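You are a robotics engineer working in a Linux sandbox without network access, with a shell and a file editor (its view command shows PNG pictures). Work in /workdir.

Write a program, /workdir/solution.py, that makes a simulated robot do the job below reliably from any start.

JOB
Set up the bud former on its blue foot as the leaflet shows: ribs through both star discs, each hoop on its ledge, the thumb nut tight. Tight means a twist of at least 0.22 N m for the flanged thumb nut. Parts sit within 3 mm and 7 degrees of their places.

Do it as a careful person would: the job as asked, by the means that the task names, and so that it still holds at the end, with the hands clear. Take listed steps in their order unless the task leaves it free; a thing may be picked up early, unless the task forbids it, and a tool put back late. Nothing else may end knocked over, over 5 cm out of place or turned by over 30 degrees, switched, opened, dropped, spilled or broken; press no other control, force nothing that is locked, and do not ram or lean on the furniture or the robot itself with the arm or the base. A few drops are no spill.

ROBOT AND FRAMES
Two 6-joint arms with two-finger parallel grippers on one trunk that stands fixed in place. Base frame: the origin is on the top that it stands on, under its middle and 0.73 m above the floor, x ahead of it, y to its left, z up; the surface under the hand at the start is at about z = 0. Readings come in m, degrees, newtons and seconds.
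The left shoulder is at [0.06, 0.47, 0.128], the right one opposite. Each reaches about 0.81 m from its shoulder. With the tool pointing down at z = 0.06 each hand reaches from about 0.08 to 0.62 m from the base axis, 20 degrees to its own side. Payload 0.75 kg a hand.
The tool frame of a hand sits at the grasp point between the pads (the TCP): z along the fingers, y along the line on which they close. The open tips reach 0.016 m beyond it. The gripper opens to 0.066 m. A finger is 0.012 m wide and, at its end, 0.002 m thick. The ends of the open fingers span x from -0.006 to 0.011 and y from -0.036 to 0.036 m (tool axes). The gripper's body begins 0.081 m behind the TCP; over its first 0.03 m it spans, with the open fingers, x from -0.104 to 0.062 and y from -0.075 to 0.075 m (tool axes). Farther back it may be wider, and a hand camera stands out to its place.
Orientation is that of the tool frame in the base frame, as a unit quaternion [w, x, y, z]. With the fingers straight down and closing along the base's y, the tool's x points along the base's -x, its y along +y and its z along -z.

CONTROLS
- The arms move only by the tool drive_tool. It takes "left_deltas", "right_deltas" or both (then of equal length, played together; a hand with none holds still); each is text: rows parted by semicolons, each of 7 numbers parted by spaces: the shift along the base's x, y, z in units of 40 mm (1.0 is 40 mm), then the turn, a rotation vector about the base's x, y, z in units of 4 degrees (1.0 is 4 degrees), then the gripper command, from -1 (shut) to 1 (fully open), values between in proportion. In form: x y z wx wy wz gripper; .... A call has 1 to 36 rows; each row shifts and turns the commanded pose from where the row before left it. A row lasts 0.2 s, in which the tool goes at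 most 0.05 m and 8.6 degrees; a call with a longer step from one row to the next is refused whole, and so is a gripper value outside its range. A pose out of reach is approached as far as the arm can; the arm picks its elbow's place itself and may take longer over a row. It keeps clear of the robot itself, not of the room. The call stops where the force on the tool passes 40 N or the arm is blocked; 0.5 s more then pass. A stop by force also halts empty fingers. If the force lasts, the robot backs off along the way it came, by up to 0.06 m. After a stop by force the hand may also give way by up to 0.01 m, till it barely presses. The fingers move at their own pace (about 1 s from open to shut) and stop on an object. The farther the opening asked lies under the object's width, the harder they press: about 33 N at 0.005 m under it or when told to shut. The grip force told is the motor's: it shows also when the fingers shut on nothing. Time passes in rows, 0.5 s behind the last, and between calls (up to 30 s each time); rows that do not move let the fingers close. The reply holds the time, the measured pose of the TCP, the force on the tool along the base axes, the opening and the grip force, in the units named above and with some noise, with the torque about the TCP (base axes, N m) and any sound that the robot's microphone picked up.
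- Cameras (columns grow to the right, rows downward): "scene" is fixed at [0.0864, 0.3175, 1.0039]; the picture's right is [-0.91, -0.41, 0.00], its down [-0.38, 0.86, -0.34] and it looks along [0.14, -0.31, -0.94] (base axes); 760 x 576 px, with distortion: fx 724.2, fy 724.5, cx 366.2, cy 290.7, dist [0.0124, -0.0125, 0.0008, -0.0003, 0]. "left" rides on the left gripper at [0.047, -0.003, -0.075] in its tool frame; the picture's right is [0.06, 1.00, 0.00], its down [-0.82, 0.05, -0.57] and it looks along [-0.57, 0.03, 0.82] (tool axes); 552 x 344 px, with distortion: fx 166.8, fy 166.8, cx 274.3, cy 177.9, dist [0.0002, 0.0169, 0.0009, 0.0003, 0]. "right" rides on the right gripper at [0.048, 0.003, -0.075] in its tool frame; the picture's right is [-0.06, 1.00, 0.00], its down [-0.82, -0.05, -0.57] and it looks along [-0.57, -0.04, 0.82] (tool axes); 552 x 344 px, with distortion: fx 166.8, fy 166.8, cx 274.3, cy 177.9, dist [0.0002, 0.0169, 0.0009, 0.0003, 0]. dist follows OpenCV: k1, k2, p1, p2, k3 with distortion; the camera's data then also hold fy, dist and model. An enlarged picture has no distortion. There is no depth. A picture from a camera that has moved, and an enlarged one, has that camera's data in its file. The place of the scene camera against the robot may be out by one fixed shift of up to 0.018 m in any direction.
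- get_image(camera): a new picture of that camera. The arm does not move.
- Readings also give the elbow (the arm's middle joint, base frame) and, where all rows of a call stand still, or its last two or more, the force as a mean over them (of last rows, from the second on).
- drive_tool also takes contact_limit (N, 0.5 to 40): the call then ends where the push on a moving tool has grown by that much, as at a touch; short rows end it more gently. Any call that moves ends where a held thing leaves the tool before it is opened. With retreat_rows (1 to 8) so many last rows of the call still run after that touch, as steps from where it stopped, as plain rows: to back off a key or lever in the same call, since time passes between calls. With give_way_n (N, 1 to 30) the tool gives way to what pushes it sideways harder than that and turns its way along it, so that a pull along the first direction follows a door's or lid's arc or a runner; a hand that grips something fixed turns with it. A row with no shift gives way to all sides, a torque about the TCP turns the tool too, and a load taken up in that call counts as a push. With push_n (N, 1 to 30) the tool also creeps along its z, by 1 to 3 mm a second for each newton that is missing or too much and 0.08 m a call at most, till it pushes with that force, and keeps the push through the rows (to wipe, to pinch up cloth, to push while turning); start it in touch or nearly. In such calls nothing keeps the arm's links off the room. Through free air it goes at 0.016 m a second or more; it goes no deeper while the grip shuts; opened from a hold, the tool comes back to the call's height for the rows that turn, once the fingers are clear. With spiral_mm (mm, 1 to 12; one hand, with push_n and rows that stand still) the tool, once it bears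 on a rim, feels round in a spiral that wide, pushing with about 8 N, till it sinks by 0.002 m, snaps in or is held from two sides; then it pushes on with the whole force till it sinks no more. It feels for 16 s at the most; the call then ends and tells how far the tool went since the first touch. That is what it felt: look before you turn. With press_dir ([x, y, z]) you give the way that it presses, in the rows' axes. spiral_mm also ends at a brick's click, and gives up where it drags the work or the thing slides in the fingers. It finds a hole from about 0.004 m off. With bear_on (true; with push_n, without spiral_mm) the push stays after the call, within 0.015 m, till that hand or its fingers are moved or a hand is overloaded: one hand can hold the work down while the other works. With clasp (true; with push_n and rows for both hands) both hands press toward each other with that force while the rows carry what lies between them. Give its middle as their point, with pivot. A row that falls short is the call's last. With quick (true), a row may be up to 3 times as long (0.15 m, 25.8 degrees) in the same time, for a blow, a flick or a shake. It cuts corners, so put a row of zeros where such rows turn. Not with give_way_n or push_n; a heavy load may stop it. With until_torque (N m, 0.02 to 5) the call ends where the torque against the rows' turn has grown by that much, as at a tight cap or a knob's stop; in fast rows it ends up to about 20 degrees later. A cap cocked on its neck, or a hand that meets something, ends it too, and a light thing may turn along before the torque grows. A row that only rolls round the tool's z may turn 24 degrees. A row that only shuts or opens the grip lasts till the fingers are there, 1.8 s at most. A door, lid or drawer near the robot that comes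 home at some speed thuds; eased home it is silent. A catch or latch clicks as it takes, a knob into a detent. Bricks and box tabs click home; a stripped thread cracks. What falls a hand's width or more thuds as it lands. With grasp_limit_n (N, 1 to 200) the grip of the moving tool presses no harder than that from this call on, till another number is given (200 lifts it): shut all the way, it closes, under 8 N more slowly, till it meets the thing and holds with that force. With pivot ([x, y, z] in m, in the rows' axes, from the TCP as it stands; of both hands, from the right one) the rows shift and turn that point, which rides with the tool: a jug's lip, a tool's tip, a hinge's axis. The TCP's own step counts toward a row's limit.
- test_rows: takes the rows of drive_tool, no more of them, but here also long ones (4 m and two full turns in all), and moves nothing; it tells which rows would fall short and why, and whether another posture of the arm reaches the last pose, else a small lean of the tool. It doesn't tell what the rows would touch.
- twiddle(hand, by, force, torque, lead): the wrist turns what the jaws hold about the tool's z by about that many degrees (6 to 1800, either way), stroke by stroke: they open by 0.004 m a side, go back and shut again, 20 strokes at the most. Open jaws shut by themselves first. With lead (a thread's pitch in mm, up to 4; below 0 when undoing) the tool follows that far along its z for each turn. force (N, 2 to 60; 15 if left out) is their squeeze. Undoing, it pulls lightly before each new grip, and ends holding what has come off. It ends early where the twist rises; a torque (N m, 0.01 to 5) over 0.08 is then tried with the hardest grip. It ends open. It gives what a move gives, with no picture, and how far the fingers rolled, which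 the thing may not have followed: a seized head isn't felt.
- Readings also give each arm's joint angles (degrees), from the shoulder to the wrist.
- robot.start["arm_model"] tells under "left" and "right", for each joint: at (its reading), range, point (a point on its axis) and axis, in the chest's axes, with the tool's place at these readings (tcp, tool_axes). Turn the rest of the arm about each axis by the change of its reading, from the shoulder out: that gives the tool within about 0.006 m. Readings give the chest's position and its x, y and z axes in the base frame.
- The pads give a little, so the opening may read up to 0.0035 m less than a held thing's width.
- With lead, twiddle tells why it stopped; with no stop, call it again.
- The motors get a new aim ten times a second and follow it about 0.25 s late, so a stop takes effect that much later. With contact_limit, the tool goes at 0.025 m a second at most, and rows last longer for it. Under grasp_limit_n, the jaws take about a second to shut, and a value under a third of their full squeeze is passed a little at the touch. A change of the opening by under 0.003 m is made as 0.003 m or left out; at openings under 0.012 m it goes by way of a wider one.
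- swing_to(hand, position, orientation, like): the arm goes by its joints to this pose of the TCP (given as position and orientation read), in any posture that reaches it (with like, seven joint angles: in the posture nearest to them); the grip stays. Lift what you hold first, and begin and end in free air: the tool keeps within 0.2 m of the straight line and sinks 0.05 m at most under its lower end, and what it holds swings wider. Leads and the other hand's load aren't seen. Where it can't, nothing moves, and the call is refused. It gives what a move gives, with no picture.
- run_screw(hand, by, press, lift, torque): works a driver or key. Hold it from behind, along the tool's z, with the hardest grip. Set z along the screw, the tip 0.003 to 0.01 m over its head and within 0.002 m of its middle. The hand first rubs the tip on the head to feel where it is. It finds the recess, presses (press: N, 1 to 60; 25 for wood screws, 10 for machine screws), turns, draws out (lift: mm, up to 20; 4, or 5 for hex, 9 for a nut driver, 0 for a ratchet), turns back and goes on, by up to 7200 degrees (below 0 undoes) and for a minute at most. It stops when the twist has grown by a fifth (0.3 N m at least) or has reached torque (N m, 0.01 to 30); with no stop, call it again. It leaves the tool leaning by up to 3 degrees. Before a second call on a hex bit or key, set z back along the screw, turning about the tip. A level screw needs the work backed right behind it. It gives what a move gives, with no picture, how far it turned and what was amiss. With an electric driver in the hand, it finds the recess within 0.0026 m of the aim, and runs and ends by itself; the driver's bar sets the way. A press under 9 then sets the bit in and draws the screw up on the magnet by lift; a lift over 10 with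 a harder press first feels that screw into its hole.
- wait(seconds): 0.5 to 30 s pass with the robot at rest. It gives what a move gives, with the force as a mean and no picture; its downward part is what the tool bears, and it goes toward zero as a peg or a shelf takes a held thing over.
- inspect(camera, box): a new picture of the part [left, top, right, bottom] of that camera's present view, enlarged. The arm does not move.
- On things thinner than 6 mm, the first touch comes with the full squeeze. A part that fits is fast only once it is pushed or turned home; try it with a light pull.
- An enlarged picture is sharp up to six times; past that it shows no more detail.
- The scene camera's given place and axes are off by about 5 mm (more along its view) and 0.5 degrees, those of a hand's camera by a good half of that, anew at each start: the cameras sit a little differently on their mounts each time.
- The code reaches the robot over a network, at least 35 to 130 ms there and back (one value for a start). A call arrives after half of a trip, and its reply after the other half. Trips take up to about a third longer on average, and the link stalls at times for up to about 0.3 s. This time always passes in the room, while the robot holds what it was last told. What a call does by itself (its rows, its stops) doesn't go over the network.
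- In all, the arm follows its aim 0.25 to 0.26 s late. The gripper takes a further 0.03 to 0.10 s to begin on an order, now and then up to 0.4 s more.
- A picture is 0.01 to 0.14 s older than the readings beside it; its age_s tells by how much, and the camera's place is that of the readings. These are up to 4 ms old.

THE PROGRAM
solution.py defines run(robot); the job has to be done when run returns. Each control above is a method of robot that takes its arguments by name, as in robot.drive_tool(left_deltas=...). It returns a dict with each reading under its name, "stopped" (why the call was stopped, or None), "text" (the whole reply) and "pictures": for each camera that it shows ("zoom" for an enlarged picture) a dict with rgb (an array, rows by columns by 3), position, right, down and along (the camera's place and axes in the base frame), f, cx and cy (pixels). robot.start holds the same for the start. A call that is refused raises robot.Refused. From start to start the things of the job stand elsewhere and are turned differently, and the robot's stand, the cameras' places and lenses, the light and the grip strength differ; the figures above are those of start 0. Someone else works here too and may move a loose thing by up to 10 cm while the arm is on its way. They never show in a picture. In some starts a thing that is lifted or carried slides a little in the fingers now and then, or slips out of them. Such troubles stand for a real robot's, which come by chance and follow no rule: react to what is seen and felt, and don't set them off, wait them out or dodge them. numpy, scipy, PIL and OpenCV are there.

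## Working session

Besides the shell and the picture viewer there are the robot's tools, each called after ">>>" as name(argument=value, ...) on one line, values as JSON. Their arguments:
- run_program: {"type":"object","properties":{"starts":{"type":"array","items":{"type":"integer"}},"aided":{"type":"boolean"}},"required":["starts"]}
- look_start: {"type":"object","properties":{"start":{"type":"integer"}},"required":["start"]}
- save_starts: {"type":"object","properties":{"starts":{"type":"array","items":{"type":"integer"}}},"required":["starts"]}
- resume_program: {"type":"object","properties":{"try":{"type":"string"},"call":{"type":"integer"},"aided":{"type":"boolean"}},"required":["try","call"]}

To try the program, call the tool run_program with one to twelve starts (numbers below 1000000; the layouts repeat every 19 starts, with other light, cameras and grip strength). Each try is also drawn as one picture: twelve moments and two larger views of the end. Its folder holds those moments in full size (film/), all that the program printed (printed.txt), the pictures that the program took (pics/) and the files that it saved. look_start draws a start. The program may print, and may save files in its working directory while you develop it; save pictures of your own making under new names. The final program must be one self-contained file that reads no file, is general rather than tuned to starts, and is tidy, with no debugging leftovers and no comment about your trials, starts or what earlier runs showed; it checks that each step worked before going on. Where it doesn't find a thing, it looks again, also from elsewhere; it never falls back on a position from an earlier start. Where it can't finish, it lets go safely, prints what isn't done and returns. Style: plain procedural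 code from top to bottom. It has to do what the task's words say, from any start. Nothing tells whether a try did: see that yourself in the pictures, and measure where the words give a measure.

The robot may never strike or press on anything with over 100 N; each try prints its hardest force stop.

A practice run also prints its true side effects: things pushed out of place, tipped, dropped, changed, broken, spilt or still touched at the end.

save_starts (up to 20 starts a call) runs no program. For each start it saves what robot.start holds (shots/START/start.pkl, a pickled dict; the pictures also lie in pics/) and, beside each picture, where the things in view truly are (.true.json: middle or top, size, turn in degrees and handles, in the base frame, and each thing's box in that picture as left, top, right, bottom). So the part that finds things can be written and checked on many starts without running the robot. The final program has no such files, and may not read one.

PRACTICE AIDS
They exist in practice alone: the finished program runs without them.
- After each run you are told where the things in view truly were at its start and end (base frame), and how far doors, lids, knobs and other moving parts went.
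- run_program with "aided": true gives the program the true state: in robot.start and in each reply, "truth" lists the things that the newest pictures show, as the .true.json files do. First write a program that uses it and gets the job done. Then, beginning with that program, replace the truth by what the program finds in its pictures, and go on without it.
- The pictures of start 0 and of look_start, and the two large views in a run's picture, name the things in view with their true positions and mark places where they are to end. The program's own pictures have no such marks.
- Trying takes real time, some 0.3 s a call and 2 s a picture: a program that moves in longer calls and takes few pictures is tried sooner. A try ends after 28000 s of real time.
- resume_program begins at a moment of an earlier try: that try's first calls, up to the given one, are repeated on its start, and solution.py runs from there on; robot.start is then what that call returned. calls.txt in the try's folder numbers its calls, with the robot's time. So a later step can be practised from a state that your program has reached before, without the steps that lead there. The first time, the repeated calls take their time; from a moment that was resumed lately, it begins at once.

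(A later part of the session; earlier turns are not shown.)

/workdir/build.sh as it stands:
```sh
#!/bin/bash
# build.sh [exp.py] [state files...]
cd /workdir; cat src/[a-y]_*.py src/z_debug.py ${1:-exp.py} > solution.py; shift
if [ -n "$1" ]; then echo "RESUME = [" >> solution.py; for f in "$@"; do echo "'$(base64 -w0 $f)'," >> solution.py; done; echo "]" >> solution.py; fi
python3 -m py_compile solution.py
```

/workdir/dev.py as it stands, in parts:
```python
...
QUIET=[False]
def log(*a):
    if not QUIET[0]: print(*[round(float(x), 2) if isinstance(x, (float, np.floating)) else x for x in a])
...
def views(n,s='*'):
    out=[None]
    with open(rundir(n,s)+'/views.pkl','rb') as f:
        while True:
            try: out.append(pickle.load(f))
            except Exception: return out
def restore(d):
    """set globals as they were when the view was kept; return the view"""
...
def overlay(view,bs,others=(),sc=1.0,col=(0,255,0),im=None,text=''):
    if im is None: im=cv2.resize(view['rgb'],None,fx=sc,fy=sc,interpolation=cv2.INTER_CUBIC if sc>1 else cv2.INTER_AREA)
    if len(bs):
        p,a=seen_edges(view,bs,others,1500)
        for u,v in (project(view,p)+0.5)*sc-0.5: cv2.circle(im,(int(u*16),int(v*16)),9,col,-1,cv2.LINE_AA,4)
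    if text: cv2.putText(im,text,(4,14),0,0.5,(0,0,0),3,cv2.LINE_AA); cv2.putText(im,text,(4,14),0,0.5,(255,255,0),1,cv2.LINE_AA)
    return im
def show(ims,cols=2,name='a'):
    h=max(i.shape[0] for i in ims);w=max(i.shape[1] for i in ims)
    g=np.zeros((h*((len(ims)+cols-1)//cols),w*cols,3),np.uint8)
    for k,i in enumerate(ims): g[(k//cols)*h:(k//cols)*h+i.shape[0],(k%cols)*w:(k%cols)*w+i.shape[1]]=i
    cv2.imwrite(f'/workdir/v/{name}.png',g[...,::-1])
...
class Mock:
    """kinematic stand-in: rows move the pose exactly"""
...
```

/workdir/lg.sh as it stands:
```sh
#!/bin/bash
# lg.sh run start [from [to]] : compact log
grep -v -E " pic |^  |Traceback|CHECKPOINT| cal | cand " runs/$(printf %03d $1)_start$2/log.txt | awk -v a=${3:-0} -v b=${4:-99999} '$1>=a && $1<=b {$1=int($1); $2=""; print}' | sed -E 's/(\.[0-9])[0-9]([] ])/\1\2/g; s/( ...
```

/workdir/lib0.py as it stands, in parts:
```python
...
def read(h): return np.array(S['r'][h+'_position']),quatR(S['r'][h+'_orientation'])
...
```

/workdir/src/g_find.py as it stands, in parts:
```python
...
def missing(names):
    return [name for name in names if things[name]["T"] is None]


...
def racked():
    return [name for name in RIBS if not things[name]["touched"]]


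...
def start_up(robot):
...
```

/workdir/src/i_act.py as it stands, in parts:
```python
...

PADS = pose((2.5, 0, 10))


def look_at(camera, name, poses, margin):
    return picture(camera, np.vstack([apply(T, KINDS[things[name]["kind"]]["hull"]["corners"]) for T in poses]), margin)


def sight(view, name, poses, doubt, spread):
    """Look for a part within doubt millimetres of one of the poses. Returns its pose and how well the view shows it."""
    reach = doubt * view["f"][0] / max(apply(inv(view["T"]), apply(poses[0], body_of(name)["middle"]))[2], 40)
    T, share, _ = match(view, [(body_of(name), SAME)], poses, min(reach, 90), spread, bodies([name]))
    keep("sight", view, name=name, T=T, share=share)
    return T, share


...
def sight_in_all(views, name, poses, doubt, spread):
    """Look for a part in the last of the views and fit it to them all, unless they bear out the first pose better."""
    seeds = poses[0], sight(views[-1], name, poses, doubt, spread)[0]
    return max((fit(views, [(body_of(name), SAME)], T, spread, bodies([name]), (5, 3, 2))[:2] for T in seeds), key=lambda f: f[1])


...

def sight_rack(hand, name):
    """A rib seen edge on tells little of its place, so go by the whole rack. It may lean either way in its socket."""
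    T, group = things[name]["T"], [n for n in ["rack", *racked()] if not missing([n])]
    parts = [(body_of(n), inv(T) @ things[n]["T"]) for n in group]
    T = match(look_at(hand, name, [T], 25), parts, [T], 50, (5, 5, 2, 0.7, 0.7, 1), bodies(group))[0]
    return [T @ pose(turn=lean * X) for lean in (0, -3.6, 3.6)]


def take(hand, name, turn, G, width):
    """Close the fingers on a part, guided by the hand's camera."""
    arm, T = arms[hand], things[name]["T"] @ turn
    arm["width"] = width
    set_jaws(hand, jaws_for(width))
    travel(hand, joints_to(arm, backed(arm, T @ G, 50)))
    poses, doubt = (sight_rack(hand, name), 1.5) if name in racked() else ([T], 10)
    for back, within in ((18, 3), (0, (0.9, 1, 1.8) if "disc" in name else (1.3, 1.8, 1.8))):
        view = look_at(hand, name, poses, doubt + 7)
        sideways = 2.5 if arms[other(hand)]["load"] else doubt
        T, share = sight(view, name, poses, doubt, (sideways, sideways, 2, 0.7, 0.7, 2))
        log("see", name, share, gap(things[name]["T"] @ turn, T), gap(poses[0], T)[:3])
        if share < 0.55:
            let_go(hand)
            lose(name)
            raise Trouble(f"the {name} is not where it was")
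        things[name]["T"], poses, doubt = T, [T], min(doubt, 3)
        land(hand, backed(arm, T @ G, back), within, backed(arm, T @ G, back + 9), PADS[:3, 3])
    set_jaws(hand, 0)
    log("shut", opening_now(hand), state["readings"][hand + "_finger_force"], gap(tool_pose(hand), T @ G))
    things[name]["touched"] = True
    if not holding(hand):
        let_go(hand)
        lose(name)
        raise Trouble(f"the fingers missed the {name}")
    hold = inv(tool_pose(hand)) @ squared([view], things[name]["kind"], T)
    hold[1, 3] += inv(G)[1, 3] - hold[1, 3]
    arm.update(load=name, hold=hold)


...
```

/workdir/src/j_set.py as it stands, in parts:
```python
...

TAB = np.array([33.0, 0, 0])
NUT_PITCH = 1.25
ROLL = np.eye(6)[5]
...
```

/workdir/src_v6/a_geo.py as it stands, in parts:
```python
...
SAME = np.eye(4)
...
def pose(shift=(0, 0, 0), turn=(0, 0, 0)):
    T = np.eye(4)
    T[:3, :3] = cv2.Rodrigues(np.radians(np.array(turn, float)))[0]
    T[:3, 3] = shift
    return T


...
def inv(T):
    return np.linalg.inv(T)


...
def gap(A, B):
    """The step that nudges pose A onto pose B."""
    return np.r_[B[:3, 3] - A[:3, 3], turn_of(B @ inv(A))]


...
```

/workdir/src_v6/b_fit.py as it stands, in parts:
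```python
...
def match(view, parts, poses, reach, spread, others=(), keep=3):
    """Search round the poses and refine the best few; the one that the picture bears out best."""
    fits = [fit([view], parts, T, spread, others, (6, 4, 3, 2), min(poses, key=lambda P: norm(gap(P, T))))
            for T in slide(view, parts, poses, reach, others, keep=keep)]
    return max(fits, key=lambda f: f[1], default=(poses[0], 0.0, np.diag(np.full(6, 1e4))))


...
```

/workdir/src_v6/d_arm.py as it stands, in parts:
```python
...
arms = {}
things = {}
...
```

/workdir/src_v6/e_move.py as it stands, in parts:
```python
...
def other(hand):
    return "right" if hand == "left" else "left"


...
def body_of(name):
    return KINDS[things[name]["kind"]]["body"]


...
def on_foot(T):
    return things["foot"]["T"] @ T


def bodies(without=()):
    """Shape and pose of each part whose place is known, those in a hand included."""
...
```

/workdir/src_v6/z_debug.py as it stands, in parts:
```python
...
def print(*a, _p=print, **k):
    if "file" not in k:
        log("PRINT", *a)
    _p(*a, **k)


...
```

```bash
cd /workdir && cat v/r1.txt | tail -1; grep -E "rack|MISSING|Mishap|survey" runs/028_start121/log.txt | cut -c1-130 | head -50
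```

```text
126 ssl 2 (0.96 0.73) lsl 2 (0.95 0.76) wdi 2 (0.86 0.54) ndi 2 (0.83 0.58) lho 0 (0.88 0.57) mho 1 (0.85 0.52) sho 0 (0.88 0.67) nnu 3 (0.90 0.59) r1 2 (0.00 0.00) [0.26 0.78 0.76 0.41] [0.91] 28
  56.7   82 pic 8 survey 
  61.0   87 pic 9 survey 
  64.9   92 pic 10 survey 
  69.2   97 pic 11 survey 
  72.9  102 pic 12 survey 
  77.3  107 pic 13 survey 
 128.6  184 pic 21 survey 
 133.0  190 pic 22 survey 
 136.7  195 pic 23 survey 
 141.1  200 pic 24 survey 
 145.4  206 pic 25 survey 
 149.8  211 pic 26 survey 
 155.2  238 rack [0.12 0.11 0.21 0.29 0.21 0.25 0.22 0.24 0.21 0.27 0.15 0.18]
 183.7  292 pic 27 survey 
 188.1  296 pic 28 survey 
 191.9  301 pic 29 survey 
 196.5  307 pic 30 survey 
 200.9  312 pic 31 survey 
 204.8  317 pic 32 survey 
 216.1  330 pic 33 survey 
 220.3  334 pic 34 survey 
 224.1  339 pic 35 survey 
 228.4  344 pic 36 survey 
 232.2  348 pic 37 survey 
 236.6  352 pic 38 survey 
 236.6  357 rack [0.25 0.31 0.87 0.8  0.75 0.74 0.78 0.78 0.75 0.78 0.31 0.29]
 236.6  357 MISSING []
 236.6  357 CHECKPOINT survey 97
 464.4  693 PRINT Mishap: the fingers missed the narrow disc
 483.2  711 pic 66 survey 
 486.4  714 pic 67 survey 
 490.4  717 pic 68 survey 
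 512.3  739 PRINT Mishap: the fingers missed the narrow disc
 530.8  760 pic 72 survey 
 534.0  764 pic 73 survey 
 538.0  770 pic 74 survey 
 562.6  806 PRINT Mishap: the left hand was stopped: stopped in row 1 (left hand): the held thing left the tool; the commanded pos
 807.5 1191 PRINT Mishap: no hand can set the rib
 973.6 1509 PRINT Mishap: no hand can set the rib
1128.5 1832 PRINT Mishap: no hand can set the rib
1163.6 1888 pic 147 survey 
1167.3 1895 pic 148 survey 
1170.5 1901 pic 149 survey 
1184.4 1923 pic 150 survey 
1188.8 1930 pic 151 survey 
1192.6 1937 pic 152 survey 
1197.1 1945 pic 153 survey 
1201.5 1952 pic 154 survey 
1205.5 1959 pic 155 survey 
1216.8 1975 pic 156 survey 
```

```bash
cd /workdir && grep -E " pic (20[3-8]|27[0-9]) |SET rib 1|see rib 4" runs/029_start151/log.txt | cut -c1-120; cat > t62.py <<'E'
from dev import *
start_up(Mock(18)); V=views(29,151)
# leaning rib
d=V[206]; v=restore(d); n=d['info']['name']; print(n,d['tag'])
import dev
dev.look_at=lambda *a:v
poses=sight_rack(v['camera'],n)
T,s=sight(v,n,poses,1.5,(1.5,1.5,2,.7,.7,2)); print(s,gap(things[n]['T'],T),gap(poses[0],T))
show([overlay(v,[(body_of(n),T)],bodies([n]),1.5)],1)
E
python3 t62.py
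```

```text
1283.4 1969 pic 203 foot 0.58 foot
1283.4 1970 pic 204 foot 0.77 foot
1283.4 1970 pic 205 sight 0.89 rib 5
1306.3 1997 pic 206 sight 0.47 rib 4
1306.3 1997 see rib 4 0.47 [-2.76  0.71  0.22 -0.18 -0.15  0.83]
1312.4 2003 pic 207 mishap 
1332.5 2023 pic 208 survey 
1596.0 2457 pic 270 foot 0.78 foot
1596.0 2457 pic 271 sight 0.83 rib 1
1604.2 2470 pic 272 foot 0.72 foot
1604.2 2471 pic 273 foot 0.78 foot
1604.2 2471 pic 274 sight 0.89 rib 1
1604.2 2471 SET rib 1 0.62 [-3.85 -3.05  0.06 -0.43  0.49 -8.93]
1604.2 2472 pic 275 foot 0.6 foot
1604.2 2474 pic 276 foot 0.71 foot
1604.2 2474 pic 277 sight 0.88 rib 1
1604.2 2474 SET rib 1 0.63 [-3.69 -3.03  0.02 -0.46  0.44 -8.86]
1604.2 2475 pic 278 mishap 
1632.8 2503 pic 279 sight 0.62 rib 1
leaflet [581.99 -35.69   5.54] 0.72
rib 4 sight
0.4772727272727273 [-2.07  0.55 -0.29 -0.38 -0.3   0.36] [-1.02  0.06  0.46 -0.21 -0.9   1.09]
```

View /workdir/v/a.png

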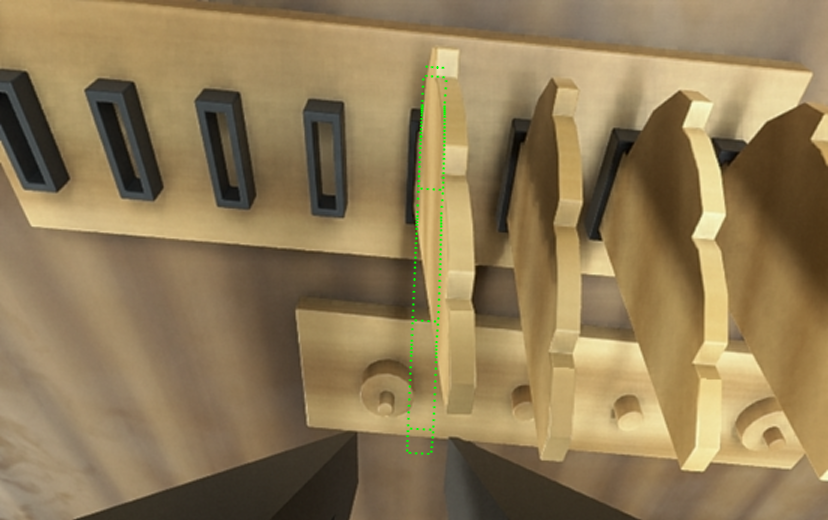

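```bash
cd /workdir && cat > t62.py <<'E'
from dev import *
QUIET[0]=True
start_up(Mock(18)); V=views(29,151)
d=V[206]; v=restore(d); n=d['info']['name']
import dev
dev.look_at=lambda *a:v
T0=sight_rack(v['camera'],n)[0]
r=[]
for a,b in product(range(-8,9,2),range(-8,9,2)):
    P=T0@pose((33,0,0),(a,b,0))@pose((-33,0,0))
    T,s=sight(v,n,[P],1.5,(1.5,1.5,2,1.5,1.5,2)); r.append((s,a,b,T))
r.sort(key=lambda x:-x[0])
for s,a,b,T in r[:6]: print(round(s,2),a,b,gap(SAME,pose((-33,0,0))@inv(T0)@T@pose((33,0,0))))
show([overlay(v,[(body_of(n),r[0][3])],bodies([n]),1.5)],1)
E
python3 t62.py; ./lg.sh 29 151 1283 1345 | cut -c1-140 | head -30
```

```text
0.92 4 6 [-0.94  1.13  1.24  4.95  5.83 -0.08]
0.92 6 6 [-0.92  1.15  1.19  4.96  5.81 -0.09]
0.91 4 4 [-0.61  1.31 -0.04  5.08  5.26 -0.29]
0.9 6 4 [-0.57  1.33 -0.17  5.1   5.2  -0.32]
0.89 6 2 [-0.18  1.45 -1.    5.29  4.24 -0.41]
0.7 6 8 [ 0.38  1.26  1.08  4.63  7.08 -1.13]
1283 foot 0.5 [0.7 0.1 0.6 0.1 -0.0 0.4]
1283 foot 0.7 [-0.2 0.5 -1.8 -0.4 -0.2 -0.2]
1283 SET rib 5 0.9 [-0.1 -0.6 0.8 -0.9 0.8 -0.3]
1283 PLAN rib 4 8.8 ('left', 6, 20, array([28.39, -0. , 134.3]))
1306 see rib 4 0.4 [-2.7 0.7 0.2 -0.1 -0.1 0.8]
1312 PRINT Mishap: the rib 4 is not where it was
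1318 refoot 0.7 [-0.4 1.8 -0.0 0.2 0.0 0.4]
1339 PLAN rib 4 inf None
1339 PLAN rib 3 8.5 ('left', 6, 20, array([54.09, 0. , 90.6]))
```

View /workdir/v/a.png

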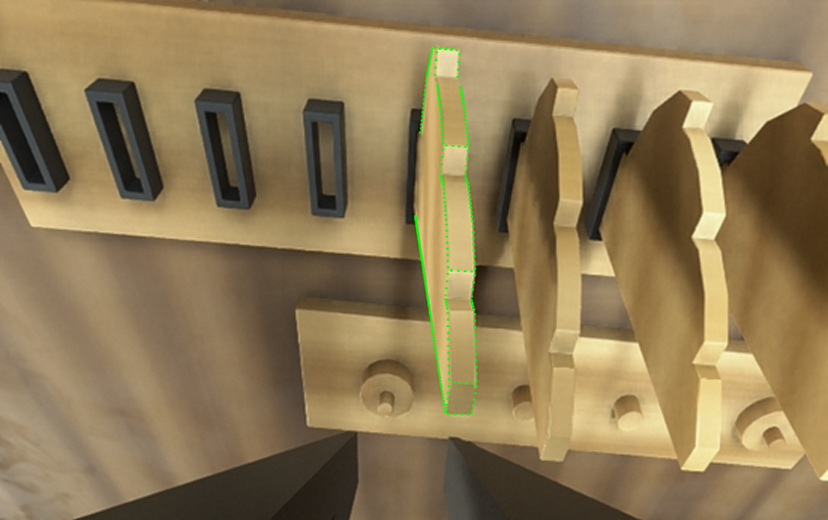

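```bash
cd /workdir && python3 - <<'E'
p='src/i_act.py'; s=open(p).read()
old=s[s.index("def sight_rack(hand, name):"):s.index("def take(hand, name, turn, G, width):")]
new='''def sight_rack(hand, name):
    """A rib seen edge on tells little of its place, so go by the whole rack. It may lean any way in its socket."""
    T, group = things[name]["T"], [n for n in ["rack", *racked()] if not missing([n])]
    parts, view = [(body_of(n), inv(T) @ things[n]["T"]) for n in group], look_at(hand, name, [T], 25)
    T = match(view, parts, [T], 50, (5, 5, 2, 0.7, 0.7, 1), bodies(group))[0]
    leaning = [T @ pose(TAB, (a, b, 0)) @ pose(-TAB) for a, b in product((0, -4.5, 4.5), (0, -5, 5))]
    (_, upright), (P, share) = [sight(view, name, poses, 1.5, (1.5, 1.5, 2, 1, 1, 1.5)) for poses in ([T], leaning)]
    log("racked", upright, share, gap(T, P))
    return P if share > upright + 0.12 else T


'''
s=s.replace(old,new).replace('''poses, doubt = (sight_rack(hand, name), 1.5) if name in racked() else ([T], 10)''','''T, doubt = (sight_rack(hand, name), 1.5) if name in racked() else (T, 10)''')
s=s.replace('''        view = look_at(hand, name, poses, doubt + 7)
        sideways = 2.5 if arms[other(hand)]["load"] else doubt
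        T, share = sight(view, name, poses, doubt, (sideways, sideways, 2, 0.7, 0.7, 2))
        log("see", name, share, gap(things[name]["T"] @ turn, T), gap(poses[0], T)[:3])
''','''        view = look_at(hand, name, [T], doubt + 7)
        sideways = 2.5 if arms[other(hand)]["load"] else doubt
        T, share = sight(view, name, [T], doubt, (sideways, sideways, 2, 0.7, 0.7, 2))
        log("see", name, share, gap(things[name]["T"] @ turn, T))
''').replace('''things[name]["T"], poses, doubt = T, [T], min(doubt, 3)''','''things[name]["T"], doubt = T, min(doubt, 3)''')
s=s.replace("PADS = pose((2.5, 0, 10))\n","PADS = pose((2.5, 0, 10))\nTAB = np.array([33.0, 0, 0])\n")
open(p,'w').write(s)
p='src/j_set.py'; s=open(p).read(); s=s.replace("TAB = np.array([33.0, 0, 0])\n",""); open(p,'w').write(s)
E
cat > t63.py <<'E'
from dev import *
import dev
np.set_printoptions(precision=1)
for a in sys.argv[1:]:
    QUIET[0]=True
    r,s=map(int,a.split(',')); start_up(Mock(s%19)); V=views(r,s); last=None; L=[]
    dev.log=lambda *a:L.append(a)
    out=[]
    for i,d in enumerate(V):
        if d is None or d['tag']!='sight' or not d['info']['name'].startswith('rib'): continue
        n=d['info']['name']
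        if d['things'][n]['touched'] or d['things'][n]['T'] is None or d['things']['rack']['T'] is None: continue
        first=n!=last; last=n
        if not first: continue
        v=restore(d); dev.look_at=lambda *a:v
        sight_rack(v['camera'],n); _,u,sh,g=L[-1]
        out.append('%d:%.2f/%.2f%s'%(i,u,sh,'**%s'%g[3:] if sh>u+0.12 else ''))
    print(s,' '.join(out),flush=True)
E
(python3 t63.py 28,114 28,122 28,124 28,126 28,127 28,130 28,132 > v/r1.txt 2>&1 &); python3 t63.py 29,136 29,140 29,142 29,143 29,145 29,146 29,149 29,151; sleep 5; cat v/r1.txt
```

```text
136 67:0.97/0.97 90:0.80/0.80 115:0.93/0.93 135:0.90/0.90 155:0.94/0.94 175:0.89/0.89 194:0.98/0.98 215:0.88/0.88
140 61:0.97/0.98 92:0.77/0.77 114:0.84/0.84 138:0.85/0.85 163:0.93/0.93 184:0.84/0.84 205:0.92/0.92 228:0.86/0.86
142 60:0.92/0.92 83:0.96/0.96 102:0.95/0.95 121:0.89/0.89 140:0.99/0.99 162:0.90/0.90 183:0.97/0.97 202:0.95/0.95
143 59:0.88/0.88 82:0.85/0.85 109:0.70/0.70 132:0.95/0.95 156:0.87/0.87 181:0.71/0.82 208:0.89/0.89 232:0.86/0.86
145 59:0.96/0.96 80:0.94/0.94 99:0.90/0.90 119:0.93/0.93 140:0.94/0.94 161:0.82/0.85 182:0.85/0.85 204:0.86/0.86
146 59:0.96/0.97 79:0.94/0.94 98:0.84/0.84 121:0.95/0.95 140:0.94/0.94 160:0.89/0.89 179:0.92/0.92 198:0.98/0.98
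149 59:0.91/0.91 83:0.90/0.90 102:0.76/0.76 121:0.95/0.95 141:0.86/0.86 160:0.95/0.95 180:0.90/0.90 199:0.91/0.91
151 59:0.92/0.92 107:0.98/0.98 136:0.87/0.87 187:0.93/1.00 206:0.44/0.91**[ 5.4 -5.1 -0.3] 211:0.95/0.95 233:0.94/0.94 253:0.92/0.92
114 61:0.98/0.98 108:0.90/0.90 128:0.84/0.84 152:0.98/0.98 171:0.92/0.92 190:0.97/0.97 209:0.92/0.92 228:0.94/0.94
122 59:1.00/1.00 81:0.84/0.84 103:0.87/0.87 123:0.96/0.96 142:0.78/0.78 164:0.84/0.85 183:0.94/0.94 202:0.80/0.85
124 
126 59:0.93/0.93 85:0.77/0.81 106:0.86/0.86 137:0.89/0.89 159:0.83/0.83 182:0.91/0.94 203:0.90/0.94 224:0.78/0.78
127 59:0.89/0.91 145:0.79/0.83 232:0.96/0.96
130 
132 
```

```bash
cd /workdir && cat > t64.py <<'E'
from dev import *
start_up(Mock(18)); V=views(29,151)
v1=restore(V[272]); v2=restore(V[273]); F2=V[273]['info']['T']; restore(V[274]); n='rib 1'
v2=dict(v2,T=on_foot(inv(F2))@v2['T'])
S=things[n]['T']
T,s=sight_in_all([v1,v2],n,[S],4,(2,2,3,2,2,3)); print(s,gap(S,T))
E
python3 t64.py && ./build.sh && python3 dry.py runs/028_start121/state_72.pkl 2>&1 | tail -50; ls runs/028_start121/*.pkl | head
```

```text
leaflet [581.99 -35.69   5.54] 0.72
0.7758186397984886 [-0.67  0.8  -0.08  0.25  0.08  0.17]
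Traceback (most recent call last):
  File "/workdir/dry.py", line 5, in <module>
    g={}; exec(compile(src,'solution.py','exec'),g); g['RESUME']=[base64.b64encode(open(st,'rb').read())]
                                                                                   ~~~~^^^^^^^^^
FileNotFoundError: [Errno 2] No such file or directory: '/workdir/runs/028_start121/state_72.pkl'
runs/028_start121/moves.pkl
runs/028_start121/state_127.pkl
runs/028_start121/state_155.pkl
runs/028_start121/state_184.pkl
runs/028_start121/state_271.pkl
runs/028_start121/state_97.pkl
runs/028_start121/views.pkl
```

```bash
cd /workdir && (python3 dry.py runs/028_start121/state_97.pkl 2>&1 | tail -50); ls runs/029_start149/*.pkl | head -30
```

```text
The bud former is set up and its nut is tight.
 236.6    3 PLAN short sleeve 3.25 ('left', 24, 60, array([-5.68,  0.  , 31.17]))
 259.2    4 PLACE short sleeve left drop 8 0.46
 299.0    6 PLAN wide disc 1.13 ('left', np.float64(54.39370088025665), 30, array([ -0.  , -43.39,  13.16]))
 322.2    7 PLACE wide disc left drop 0 -89.54
 358.0   12 PLAN long sleeve 0.89 ('left', 24, 30, array([-1.83,  0.  , 49.18]))
 381.0   13 PLACE long sleeve left drop 0 -89.54
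 416.0   14 PLAN narrow disc 0.73 ('left', np.float64(41.61235893242431), 20, array([ -0.  , -30.37,  15.63]))
 433.2   14 PLACE narrow disc left drop 0 -179.54
 457.8   16 PLAN rib 8 5.46 ('left', 6, 30, array([ 26.17,   0.  , 134.18]))
 473.4   17 PLACE rib 8 left drop 0 0.46
 514.4   22 PLAN rib 7 3.85 ('right', 6, 60, array([63.18,  0.  , 69.83]))
 542.0   22 PLACE rib 7 right drop 0 -44.54
 583.8   28 PLAN rib 6 3.6 ('left', 6, 20, array([60.09,  0.  , 74.66]))
 607.4   28 PLACE rib 6 left drop 0 45.46
 652.0   33 PLAN rib 5 2.72 ('left', 6, 10, array([52.85,  0.  , 91.44]))
 676.4   33 PLACE rib 5 left drop 0 90.46
 723.0   37 PLAN rib 4 4.44 ('right', 6, 50, array([ 32.52,  -0.  , 133.06]))
 750.4   38 PLACE rib 4 right drop 0 -89.54
 792.4   42 PLAN rib 3 2.71 ('left', 6, 20, array([49.39, -0.  , 92.37]))
 815.4   42 PLACE rib 3 left drop 0 135.46
 858.6   45 PLAN rib 2 2.54 ('right', 6, 30, array([50.83, -0.  , 92.18]))
 884.8   46 PLACE rib 2 right drop 0 -134.54
 925.8   48 PLAN rib 1 0.73 ('right', 6, 20, array([55.39, -0.  , 76.37]))
 948.4   49 PLACE rib 1 right drop 0 -179.54
 990.8   60 PLAN large hoop 1.89 ('right', 4, 15, array([ 2.5 , 72.48, 11.11]))
1019.8   60 PLACE large hoop right drop 8 157.96
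1049.0   74 PLAN middle hoop 2.6 ('right', 4, 24, array([ 2.5 , 61.18, 10.51]))
1075.4   74 PLACE middle hoop right drop 0 112.96
1103.4   99 PLAN small hoop 3.61 ('right', 4, 24, array([ 2.5 , 45.18, 10.51]))
1128.0  100 PLACE small hoop right drop 0 112.96
1155.0  102 PLAN nut 2.4 ('right', 29, 10, array([ 4.06,  1.09, 22.41]))
1170.4  102 PLACE nut right drop 0 -89.54
1339.8  104 PRINT The bud former is set up and its nut is tight.
1339.8  104 END

runs/029_start149/moves.pkl
runs/029_start149/state_112.pkl
runs/029_start149/state_142.pkl
runs/029_start149/state_173.pkl
runs/029_start149/state_196.pkl
runs/029_start149/state_276.pkl
runs/029_start149/state_316.pkl
runs/029_start149/state_353.pkl
runs/029_start149/state_391.pkl
runs/029_start149/state_433.pkl
runs/029_start149/state_471.pkl
runs/029_start149/state_509.pkl
runs/029_start149/state_72.pkl
runs/029_start149/views.pkl
```

```bash
cd /workdir && rm -rf src_v7 && cp -r src src_v7 && ./build.sh
```

```text
(no output)
```

>>> run_program(starts=[168,170,161,155,152,153,154,156])

```text
start 168: the program ran to its end; ended at 1348 s after 559 calls; force stops 0; side effects: none; picture: runs/030_start168/film.png
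truly, at the start (base frame, m): plywood rib middle [0.243, 0.104, 0.082], turned -89.0 degrees; plywood rib middle [0.279, 0.105, 0.082], turned -89.0 degrees; plywood rib middle [0.315, 0.105, 0.082], turned -89.0 degrees; plywood rib middle [0.351, 0.106, 0.082], turned -89.0 degrees; plywood rib middle [0.387, 0.107, 0.082], turned -89.0 degrees; plywood rib middle [0.423, 0.107, 0.082], turned -89.0 degrees; plywood rib middle [0.459, 0.108, 0.082], turned -89.0 degrees; plywood rib middle [0.495, 0.108, 0.082], turned -89.0 degrees; short sleeve middle [0.213, 0.044, 0.018], turned 119.0 degrees; wide star disc middle [0.251, 0.238, 0.028], turned -179.0 degrees; long sleeve middle [0.497, 0.324, 0.026], turned 46.0 degrees; narrow star disc middle [0.456, 0.243, 0.028], turned -179.0 degrees; large former hoop middle [0.259, -0.232, 0.03], turned -175.0 degrees; middle former hoop middle [0.417, -0.217, 0.03], turned -175.0 degrees; small former hoop middle [0.259, -0.232, 0.03], turned -175.0 degrees; flanged thumb nut middle [0.185, -0.063, 0.01], turned 18.0 degrees
truly, at the end (base frame, m): plywood rib middle [0.243, 0.104, 0.082], turned -89.0 degrees; plywood rib middle [0.279, 0.105, 0.082], turned -89.0 degrees; plywood rib middle [0.315, 0.105, 0.082], turned -89.0 degrees; plywood rib middle [0.351, 0.106, 0.082], turned -89.0 degrees; plywood rib middle [0.387, 0.107, 0.082], turned -89.0 degrees; plywood rib middle [0.418, 0.101, 0.082], turned -89.0 degrees; plywood rib middle [0.465, 0.102, 0.082], turned -89.0 degrees; plywood rib middle [0.495, 0.108, 0.082], turned -89.0 degrees; short sleeve middle [0.371, -0.03, 0.034], turned 148.0 degrees; wide star disc middle [0.37, -0.03, 0.056], turned -2.0 degrees; long sleeve middle [0.37, -0.031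, 0.086], turned 44.0 degrees; narrow star disc middle [0.43, 0.021, 0.018], turned -21.0 degrees; large former hoop middle [0.259, -0.232, 0.03], turned -175.0 degrees; middle former hoop middle [0.417, -0.217, 0.03], turned -175.0 degrees; small former hoop middle [0.259, -0.232, 0.03], turned -175.0 degrees; flanged thumb nut middle [0.185, -0.063, 0.01], turned 18.0 degrees
Mishap: the left hand was stopped: stopped in row 17 (left hand): the held thing left the tool; the commanded pose is now the measured one
Mishap: the narrow disc is nowhere to be seen
Mishap: the narrow disc is nowhere to be seen
Mishap: the narrow disc is nowhere to be seen
Mishap: the narrow disc is nowhere to be seen
Mishap: the narrow disc is nowhere to be seen
Mishap: the narrow disc is nowhere to be seen
    find_foot(hand)
    ~~~~~~~~~^^^^^^
  File "solution.py", line 1143, in find_foot
    log("refoot", share, gap(F, T))
    ~~~^^^^^^^^^^^^^^^^^^^^^^^^^^^^
  File "solution.py", line 2053, in log
    raise RuntimeError("limit")
RuntimeError: limit

start 170: the program ran to its end; ended at 2163 s after 837 calls; force stops 0; side effects: none; picture: runs/030_start170/film.png
truly, at the start (base frame, m): plywood rib middle [0.265, 0.136, 0.082], turned -91.0 degrees; plywood rib middle [0.301, 0.136, 0.082], turned -91.0 degrees; plywood rib middle [0.337, 0.135, 0.082], turned -91.0 degrees; plywood rib middle [0.373, 0.135, 0.082], turned -91.0 degrees; plywood rib middle [0.409, 0.134, 0.082], turned -91.0 degrees; plywood rib middle [0.445, 0.133, 0.082], turned -91.0 degrees; plywood rib middle [0.481, 0.133, 0.082], turned -91.0 degrees; plywood rib middle [0.517, 0.132, 0.082], turned -91.0 degrees; short sleeve middle [0.485, 0.339, 0.018], turned -45.0 degrees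; wide star disc middle [0.181, 0.254, 0.028], turned 178.0 degrees; long sleeve middle [0.473, -0.019, 0.026], turned 96.0 degrees; narrow star disc middle [0.386, 0.247, 0.028], turned 178.0 degrees; large former hoop middle [0.292, -0.218, 0.03], turned 179.0 degrees; middle former hoop middle [0.45, -0.222, 0.03], turned 179.0 degrees; small former hoop middle [0.292, -0.218, 0.03], turned 179.0 degrees; flanged thumb nut middle [0.505, 0.057, 0.01], turned -95.0 degrees
truly, at the end (base frame, m): plywood rib middle [0.324, -0.029, 0.086], turned 179.0 degrees; plywood rib middle [0.337, -0.062, 0.086], turned -136.0 degrees; plywood rib middle [0.368, -0.076, 0.086], turned -91.0 degrees; plywood rib middle [0.404, 0.001, 0.086], turned 43.0 degrees; plywood rib middle [0.339, 0.003, 0.086], turned 134.0 degrees; plywood rib middle [0.372, 0.015, 0.086], turned 89.0 degrees; plywood rib middle [0.401, -0.064, 0.086], turned -46.0 degrees; plywood rib middle [0.416, -0.032, 0.086], turned -1.0 degrees; short sleeve middle [0.37, -0.03, 0.034], turned 43.0 degrees; wide star disc middle [0.37, -0.03, 0.056], turned 88.0 degrees; narrow star disc middle [0.37, -0.03, 0.116], turned 176.0 degrees; large former hoop middle [0.37, -0.031, 0.074], turned -36.0 degrees; middle former hoop middle [0.37, -0.031, 0.108], turned -118.0 degrees; small former hoop middle [0.37, -0.031, 0.138], turned -118.0 degrees; flanged thumb nut middle [0.37, -0.03, 0.166], turned -73.0 degrees; pink petal middle [0.36, -0.495, 0.057], turned 0.0 degrees
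The bud former is set up and its nut is tight.

start 161: the program ran to its end; ended at 1842 s after 748 calls; force stops 0; side effects: none; picture: runs/030_start161/film.png
truly, at the start (base frame, m): plywood rib middle [0.164, 0.12, 0.082], turned -95.0 degrees; plywood rib middle [0.2, 0.117, 0.082], turned -95.0 degrees; plywood rib middle [0.235, 0.113, 0.082], turned -95.0 degrees; plywood rib middle [0.271, 0.11, 0.082], turned -95.0 degrees; plywood rib middle [0.307, 0.107, 0.082], turned -95.0 degrees; plywood rib middle [0.343, 0.104, 0.082], turned -95.0 degrees; plywood rib middle [0.379, 0.101, 0.082], turned -95.0 degrees; plywood rib middle [0.415, 0.098, 0.082], turned -95.0 degrees; short sleeve middle [0.476, 0.32, 0.018], turned -88.0 degrees; wide star disc middle [0.271, 0.234, 0.028], turned -176.0 degrees; long sleeve middle [0.24, 0.331, 0.026], turned 54.0 degrees; narrow star disc middle [0.475, 0.247, 0.028], turned -176.0 degrees; large former hoop middle [0.196, -0.208, 0.03], turned 171.0 degrees; middle former hoop middle [0.352, -0.233, 0.03], turned 171.0 degrees; small former hoop middle [0.196, -0.208, 0.03], turned 171.0 degrees; flanged thumb nut middle [0.508, -0.112, 0.01], turned -137.0 degrees
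truly, at the end (base frame, m): plywood rib middle [0.324, -0.03, 0.086], turned 179.0 degrees; plywood rib middle [0.338, 0.002, 0.086], turned 134.0 degrees; plywood rib middle [0.337, -0.063, 0.086], turned -135.0 degrees; plywood rib middle [0.37, 0.015, 0.086], turned 89.0 degrees; plywood rib middle [0.369, -0.077, 0.086], turned -91.0 degrees; plywood rib middle [0.403, 0.002, 0.086], turned 44.0 degrees; plywood rib middle [0.402, -0.064, 0.086], turned -46.0 degrees; plywood rib middle [0.416, -0.031, 0.086], turned -1.0 degrees; wide star disc middle [0.37, -0.031, 0.056], turned -1.0 degrees; long sleeve middle [0.37, -0.031, 0.086], turned -139.0 degrees; narrow star disc middle [0.37, -0.031, 0.116], turned 179.0 degrees; large former hoop middle [0.369, -0.031, 0.074], turned -15.0 degrees; middle former hoop middle [0.37, -0.031, 0.108], turned 70.0 degrees; small former hoop middle [0.37, -0.031, 0.138], turned 67.0 degrees; flanged thumb nut middle [0.37, -0.031, 0.166], turned -60.0 degrees; pink petal middle [0.36, -0.495, 0.057], turned 0.0 degrees
Mishap: the right hand was stopped: stopped in row 5 (right hand): the held thing left the tool; the commanded pose is now the measured one
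The bud former is set up and its nut is tight.

start 155: the program ran to its end; ended at 1824 s after 748 calls; force stops 0; side effects: none; picture: runs/030_start155/film.png
truly, at the start (base frame, m): plywood rib middle [0.12, 0.088, 0.082], turned -82.0 degrees; plywood rib middle [0.156, 0.094, 0.082], turned -82.0 degrees; plywood rib middle [0.192, 0.099, 0.082], turned -82.0 degrees; plywood rib middle [0.227, 0.104, 0.082], turned -82.0 degrees; plywood rib middle [0.263, 0.109, 0.082], turned -82.0 degrees; plywood rib middle [0.299, 0.114, 0.082], turned -82.0 degrees; plywood rib middle [0.334, 0.12, 0.082], turned -82.0 degrees; plywood rib middle [0.37, 0.125, 0.082], turned -82.0 degrees; short sleeve middle [0.528, -0.013, 0.018], turned -43.0 degrees; wide star disc middle [0.317, 0.247, 0.028], turned -175.0 degrees; long sleeve middle [0.238, 0.325, 0.026], turned -77.0 degrees; narrow star disc middle [0.521, 0.265, 0.028], turned -175.0 degrees; large former hoop middle [0.334, -0.205, 0.03], turned -177.0 degrees; middle former hoop middle [0.492, -0.197, 0.03], turned -177.0 degrees; small former hoop middle [0.334, -0.205, 0.03], turned -177.0 degrees; flanged thumb nut middle [0.191, -0.149, 0.01], turned -19.0 degrees
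truly, at the end (base frame, m): plywood rib middle [0.324, -0.03, 0.086], turned 179.0 degrees; plywood rib middle [0.338, 0.002, 0.086], turned 135.0 degrees; plywood rib middle [0.337, -0.063, 0.086], turned -136.0 degrees; plywood rib middle [0.371, 0.015, 0.086], turned 89.0 degrees; plywood rib middle [0.369, -0.077, 0.086], turned -91.0 degrees; plywood rib middle [0.403, 0.002, 0.086], turned 44.0 degrees; plywood rib middle [0.402, -0.063, 0.086], turned -46.0 degrees; plywood rib middle [0.416, -0.031, 0.086], turned -1.0 degrees; wide star disc middle [0.37, -0.03, 0.056], turned -1.0 degrees; long sleeve middle [0.37, -0.03, 0.086], turned 72.0 degrees; narrow star disc middle [0.37, -0.03, 0.116], turned 179.0 degrees; large former hoop middle [0.37, -0.031, 0.074], turned -109.0 degrees; middle former hoop middle [0.37, -0.031, 0.108], turned -110.0 degrees; small former hoop middle [0.37, -0.031, 0.138], turned -112.0 degrees; flanged thumb nut middle [0.37, -0.03, 0.166], turned 179.0 degrees; pink petal middle [0.36, -0.495, 0.057], turned 0.0 degrees
The bud former is set up and its nut is tight.

start 152: the program ran to its end; ended at 1996 s after 871 calls; force stops 0; side effects: none; picture: runs/030_start152/film.png
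truly, at the start (base frame, m): plywood rib middle [0.228, 0.115, 0.082], turned -93.0 degrees; plywood rib middle [0.264, 0.113, 0.082], turned -93.0 degrees; plywood rib middle [0.3, 0.112, 0.082], turned -93.0 degrees; plywood rib middle [0.336, 0.11, 0.082], turned -93.0 degrees; plywood rib middle [0.372, 0.108, 0.082], turned -93.0 degrees; plywood rib middle [0.408, 0.107, 0.082], turned -93.0 degrees; plywood rib middle [0.444, 0.105, 0.082], turned -93.0 degrees; plywood rib middle [0.48, 0.103, 0.082], turned -93.0 degrees; short sleeve middle [0.127, 0.013, 0.018], turned 45.0 degrees; wide star disc middle [0.259, 0.253, 0.028], turned -162.0 degrees; long sleeve middle [0.144, 0.294, 0.026], turned -108.0 degrees; narrow star disc middle [0.454, 0.316, 0.028], turned -162.0 degrees; large former hoop middle [0.192, -0.232, 0.03], turned 176.0 degrees; middle former hoop middle [0.35, -0.244, 0.03], turned 176.0 degrees; small former hoop middle [0.192, -0.232, 0.03], turned 176.0 degrees; flanged thumb nut middle [0.458, 0.016, 0.01], turned 96.0 degrees
truly, at the end (base frame, m): plywood rib middle [0.274, -0.03, 0.086], turned 180.0 degrees; plywood rib middle [0.288, -0.062, 0.086], turned -134.0 degrees; plywood rib middle [0.287, 0.003, 0.086], turned 135.0 degrees; plywood rib middle [0.321, -0.076, 0.086], turned -89.0 degrees; plywood rib middle [0.32, 0.015, 0.086], turned 91.0 degrees; plywood rib middle [0.352, 0.002, 0.086], turned 44.0 degrees; plywood rib middle [0.353, -0.063, 0.086], turned -45.0 degrees; plywood rib middle [0.366, -0.03, 0.086], turned 0.0 degrees; wide star disc middle [0.32, -0.03, 0.056], turned 0.0 degrees; long sleeve middle [0.32, -0.03, 0.086], turned 159.0 degrees; narrow star disc middle [0.32, -0.03, 0.116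], turned -179.0 degrees; large former hoop middle [0.326, -0.014, 0.098], turned -32.0 degrees; middle former hoop middle [0.35, -0.244, 0.03], turned 176.0 degrees; small former hoop middle [0.192, -0.226, 0.03], turned 176.0 degrees; flanged thumb nut middle [0.458, 0.016, 0.01], turned 96.0 degrees; peg board middle [0.359, 0.285, 0.017], turned -72.0 degrees
Mishap: the large hoop is not in its place
Mishap: the large hoop is not where it was
Mishap: the large hoop is nowhere to be seen
Mishap: the large hoop is nowhere to be seen
Mishap: the large hoop is nowhere to be seen
Mishap: the large hoop is nowhere to be seen
Mishap: the large hoop is nowhere to be seen
    find_foot(hand)
    ~~~~~~~~~^^^^^^
  File "solution.py", line 1143, in find_foot
    log("refoot", share, gap(F, T))
    ~~~^^^^^^^^^^^^^^^^^^^^^^^^^^^^
  File "solution.py", line 2053, in log
    raise RuntimeError("limit")
RuntimeError: limit

start 153: the program ran to its end; ended at 2048 s after 865 calls; force stops 0; side effects: none; picture: runs/030_start153/film.png
truly, at the start (base frame, m): plywood rib middle [0.076, 0.09, 0.082], turned -85.0 degrees; plywood rib middle [0.112, 0.094, 0.082], turned -85.0 degrees; plywood rib middle [0.148, 0.097, 0.082], turned -85.0 degrees; plywood rib middle [0.184, 0.101, 0.082], turned -85.0 degrees; plywood rib middle [0.22, 0.104, 0.082], turned -85.0 degrees; plywood rib middle [0.256, 0.107, 0.082], turned -85.0 degrees; plywood rib middle [0.291, 0.111, 0.082], turned -85.0 degrees; plywood rib middle [0.327, 0.114, 0.082], turned -85.0 degrees; short sleeve middle [0.215, 0.022, 0.018], turned 87.0 degrees; wide star disc middle [0.252, 0.26, 0.028], turned -177.0 degrees; narrow star disc middle [0.456, 0.27, 0.028], turned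 -177.0 degrees; large former hoop middle [0.218, -0.23, 0.03], turned 180.0 degrees; middle former hoop middle [0.376, -0.232, 0.03], turned 180.0 degrees; small former hoop middle [0.218, -0.23, 0.03], turned 180.0 degrees; flanged thumb nut middle [0.122, -0.029, 0.01], turned 88.0 degrees; former foot middle [0.32, -0.03, 0.086], turned -90.0 degrees
truly, at the end (base frame, m): plywood rib middle [0.274, -0.03, 0.086], turned 179.0 degrees; plywood rib middle [0.288, 0.002, 0.086], turned 134.0 degrees; plywood rib middle [0.287, -0.063, 0.086], turned -136.0 degrees; plywood rib middle [0.32, 0.015, 0.086], turned 89.0 degrees; plywood rib middle [0.319, -0.077, 0.086], turned -91.0 degrees; plywood rib middle [0.353, 0.001, 0.086], turned 44.0 degrees; plywood rib middle [0.352, -0.064, 0.086], turned -46.0 degrees; plywood rib middle [0.366, -0.031, 0.086], turned -1.0 degrees; short sleeve middle [0.32, -0.03, 0.034], turned -3.0 degrees; wide star disc middle [0.32, -0.031, 0.056], turned 89.0 degrees; long sleeve middle [0.32, -0.031, 0.086], turned -136.0 degrees; narrow star disc middle [0.32, -0.031, 0.116], turned 178.0 degrees; large former hoop middle [0.32, -0.031, 0.074], turned -19.0 degrees; middle former hoop middle [0.32, -0.031, 0.108], turned -45.0 degrees; small former hoop middle [0.32, -0.031, 0.138], turned -24.0 degrees; flanged thumb nut middle [0.32, -0.031, 0.166], turned 101.0 degrees
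Mishap: the left hand was stopped: stopped in row 32 (left hand): the held thing left the tool; the commanded pose is now the measured one
Mishap: the fingers missed the wide disc
Mishap: the rib does not go into the wide disc
The bud former is set up and its nut is tight.

start 154: the program ran to its end; ended at 1573 s after 651 calls; force stops 0; side effects: none; picture: runs/030_start154/film.png
truly, at the start (base frame, m): plywood rib middle [0.129, 0.134, 0.082], turned -92.0 degrees; plywood rib middle [0.165, 0.133, 0.082], turned -92.0 degrees; plywood rib middle [0.201, 0.132, 0.082], turned -92.0 degrees; plywood rib middle [0.237, 0.131, 0.082], turned -92.0 degrees; plywood rib middle [0.273, 0.13, 0.082], turned -92.0 degrees; plywood rib middle [0.309, 0.129, 0.082], turned -92.0 degrees; plywood rib middle [0.345, 0.128, 0.082], turned -92.0 degrees; plywood rib middle [0.381, 0.127, 0.082], turned -92.0 degrees; short sleeve middle [0.233, 0.332, 0.018], turned -118.0 degrees; wide star disc middle [0.278, 0.245, 0.028], turned -179.0 degrees; long sleeve middle [0.453, 0.047, 0.026], turned 33.0 degrees; narrow star disc middle [0.483, 0.25, 0.028], turned -179.0 degrees; large former hoop middle [0.284, -0.223, 0.03], turned 176.0 degrees; middle former hoop middle [0.441, -0.233, 0.03], turned 176.0 degrees; small former hoop middle [0.284, -0.223, 0.03], turned 176.0 degrees; flanged thumb nut middle [0.454, -0.048, 0.01], turned -89.0 degrees
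truly, at the end (base frame, m): plywood rib middle [0.275, -0.03, 0.086], turned 180.0 degrees; plywood rib middle [0.287, 0.003, 0.086], turned 134.0 degrees; plywood rib middle [0.288, -0.062, 0.086], turned -135.0 degrees; plywood rib middle [0.32, 0.015, 0.086], turned 90.0 degrees; plywood rib middle [0.32, -0.076, 0.086], turned -90.0 degrees; plywood rib middle [0.352, 0.002, 0.086], turned 45.0 degrees; plywood rib middle [0.352, -0.062, 0.086], turned -45.0 degrees; plywood rib middle [0.366, -0.03, 0.086], turned 0.0 degrees; short sleeve middle [0.32, -0.03, 0.034], turned 34.0 degrees; wide star disc middle [0.32, -0.03, 0.056], turned 0.0 degrees; long sleeve middle [0.32, -0.03, 0.086], turned 67.0 degrees; narrow star disc middle [0.32, -0.03, 0.116], turned 180.0 degrees; large former hoop middle [0.33, -0.005, 0.106], turned 14.0 degrees; middle former hoop middle [0.441, -0.233, 0.03], turned 176.0 degrees; small former hoop middle [0.284, -0.223, 0.03], turned 176.0 degrees; flanged thumb nut middle [0.454, -0.048, 0.01], turned -89.0 degrees
Mishap: the large hoop is not in its place
Mishap: the large hoop is nowhere to be seen
Mishap: no hand can take the large hoop
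Mishap: no hand can take the large hoop
Mishap: no hand can take the large hoop
Mishap: no hand can take the large hoop
Mishap: no hand can take the large hoop
    find_foot(hand)
    ~~~~~~~~~^^^^^^
  File "solution.py", line 1143, in find_foot
    log("refoot", share, gap(F, T))
    ~~~^^^^^^^^^^^^^^^^^^^^^^^^^^^^
  File "solution.py", line 2053, in log
    raise RuntimeError("limit")
RuntimeError: limit

start 156: the program ran to its end; ended at 1890 s after 766 calls; force stops 0; side effects: none; picture: runs/030_start156/film.png
truly, at the start (base frame, m): plywood rib middle [0.19, 0.157, 0.082], turned -94.0 degrees; plywood rib middle [0.226, 0.155, 0.082], turned -94.0 degrees; plywood rib middle [0.262, 0.152, 0.082], turned -94.0 degrees; plywood rib middle [0.298, 0.15, 0.082], turned -94.0 degrees; plywood rib middle [0.334, 0.148, 0.082], turned -94.0 degrees; plywood rib middle [0.37, 0.146, 0.082], turned -94.0 degrees; plywood rib middle [0.406, 0.143, 0.082], turned -94.0 degrees; plywood rib middle [0.441, 0.141, 0.082], turned -94.0 degrees; short sleeve middle [0.335, 0.347, 0.018], turned 29.0 degrees; wide star disc middle [0.227, 0.277, 0.028], turned -171.0 degrees; long sleeve middle [0.384, 0.39, 0.026], turned 33.0 degrees; narrow star disc middle [0.429, 0.31, 0.028], turned -171.0 degrees; large former hoop middle [0.182, -0.162, 0.03], turned -174.0 degrees; middle former hoop middle [0.339, -0.146, 0.03], turned -174.0 degrees; small former hoop middle [0.182, -0.162, 0.03], turned -174.0 degrees; flanged thumb nut middle [0.451, 0.067, 0.01], turned -171.0 degrees
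truly, at the end (base frame, m): plywood rib middle [0.274, 0.022, 0.086], turned 179.0 degrees; plywood rib middle [0.289, 0.054, 0.086], turned 134.0 degrees; plywood rib middle [0.286, -0.011, 0.086], turned -136.0 degrees; plywood rib middle [0.318, -0.026, 0.086], turned -91.0 degrees; plywood rib middle [0.322, 0.066, 0.086], turned 90.0 degrees; plywood rib middle [0.351, -0.014, 0.086], turned -46.0 degrees; plywood rib middle [0.354, 0.051, 0.086], turned 44.0 degrees; plywood rib middle [0.366, 0.018, 0.086], turned -1.0 degrees; short sleeve middle [0.32, 0.02, 0.034], turned 103.0 degrees; wide star disc middle [0.32, 0.02, 0.056], turned -2.0 degrees; long sleeve middle [0.32, 0.02, 0.086], turned 45.0 degrees; narrow star disc middle [0.32, 0.02, 0.116], turned 174.0 degrees; large former hoop middle [0.32, 0.02, 0.074], turned -47.0 degrees; middle former hoop middle [0.32, 0.02, 0.108], turned 131.0 degrees; small former hoop middle [0.32, 0.02, 0.138], turned 60.0 degrees; flanged thumb nut middle [0.32, 0.02, 0.166], turned -155.0 degrees
Mishap: the short sleeve is not where it was
Mishap: the short sleeve is not where it was
Mishap: the short sleeve is not where it was
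The bud former is set up and its nut is tight.
```

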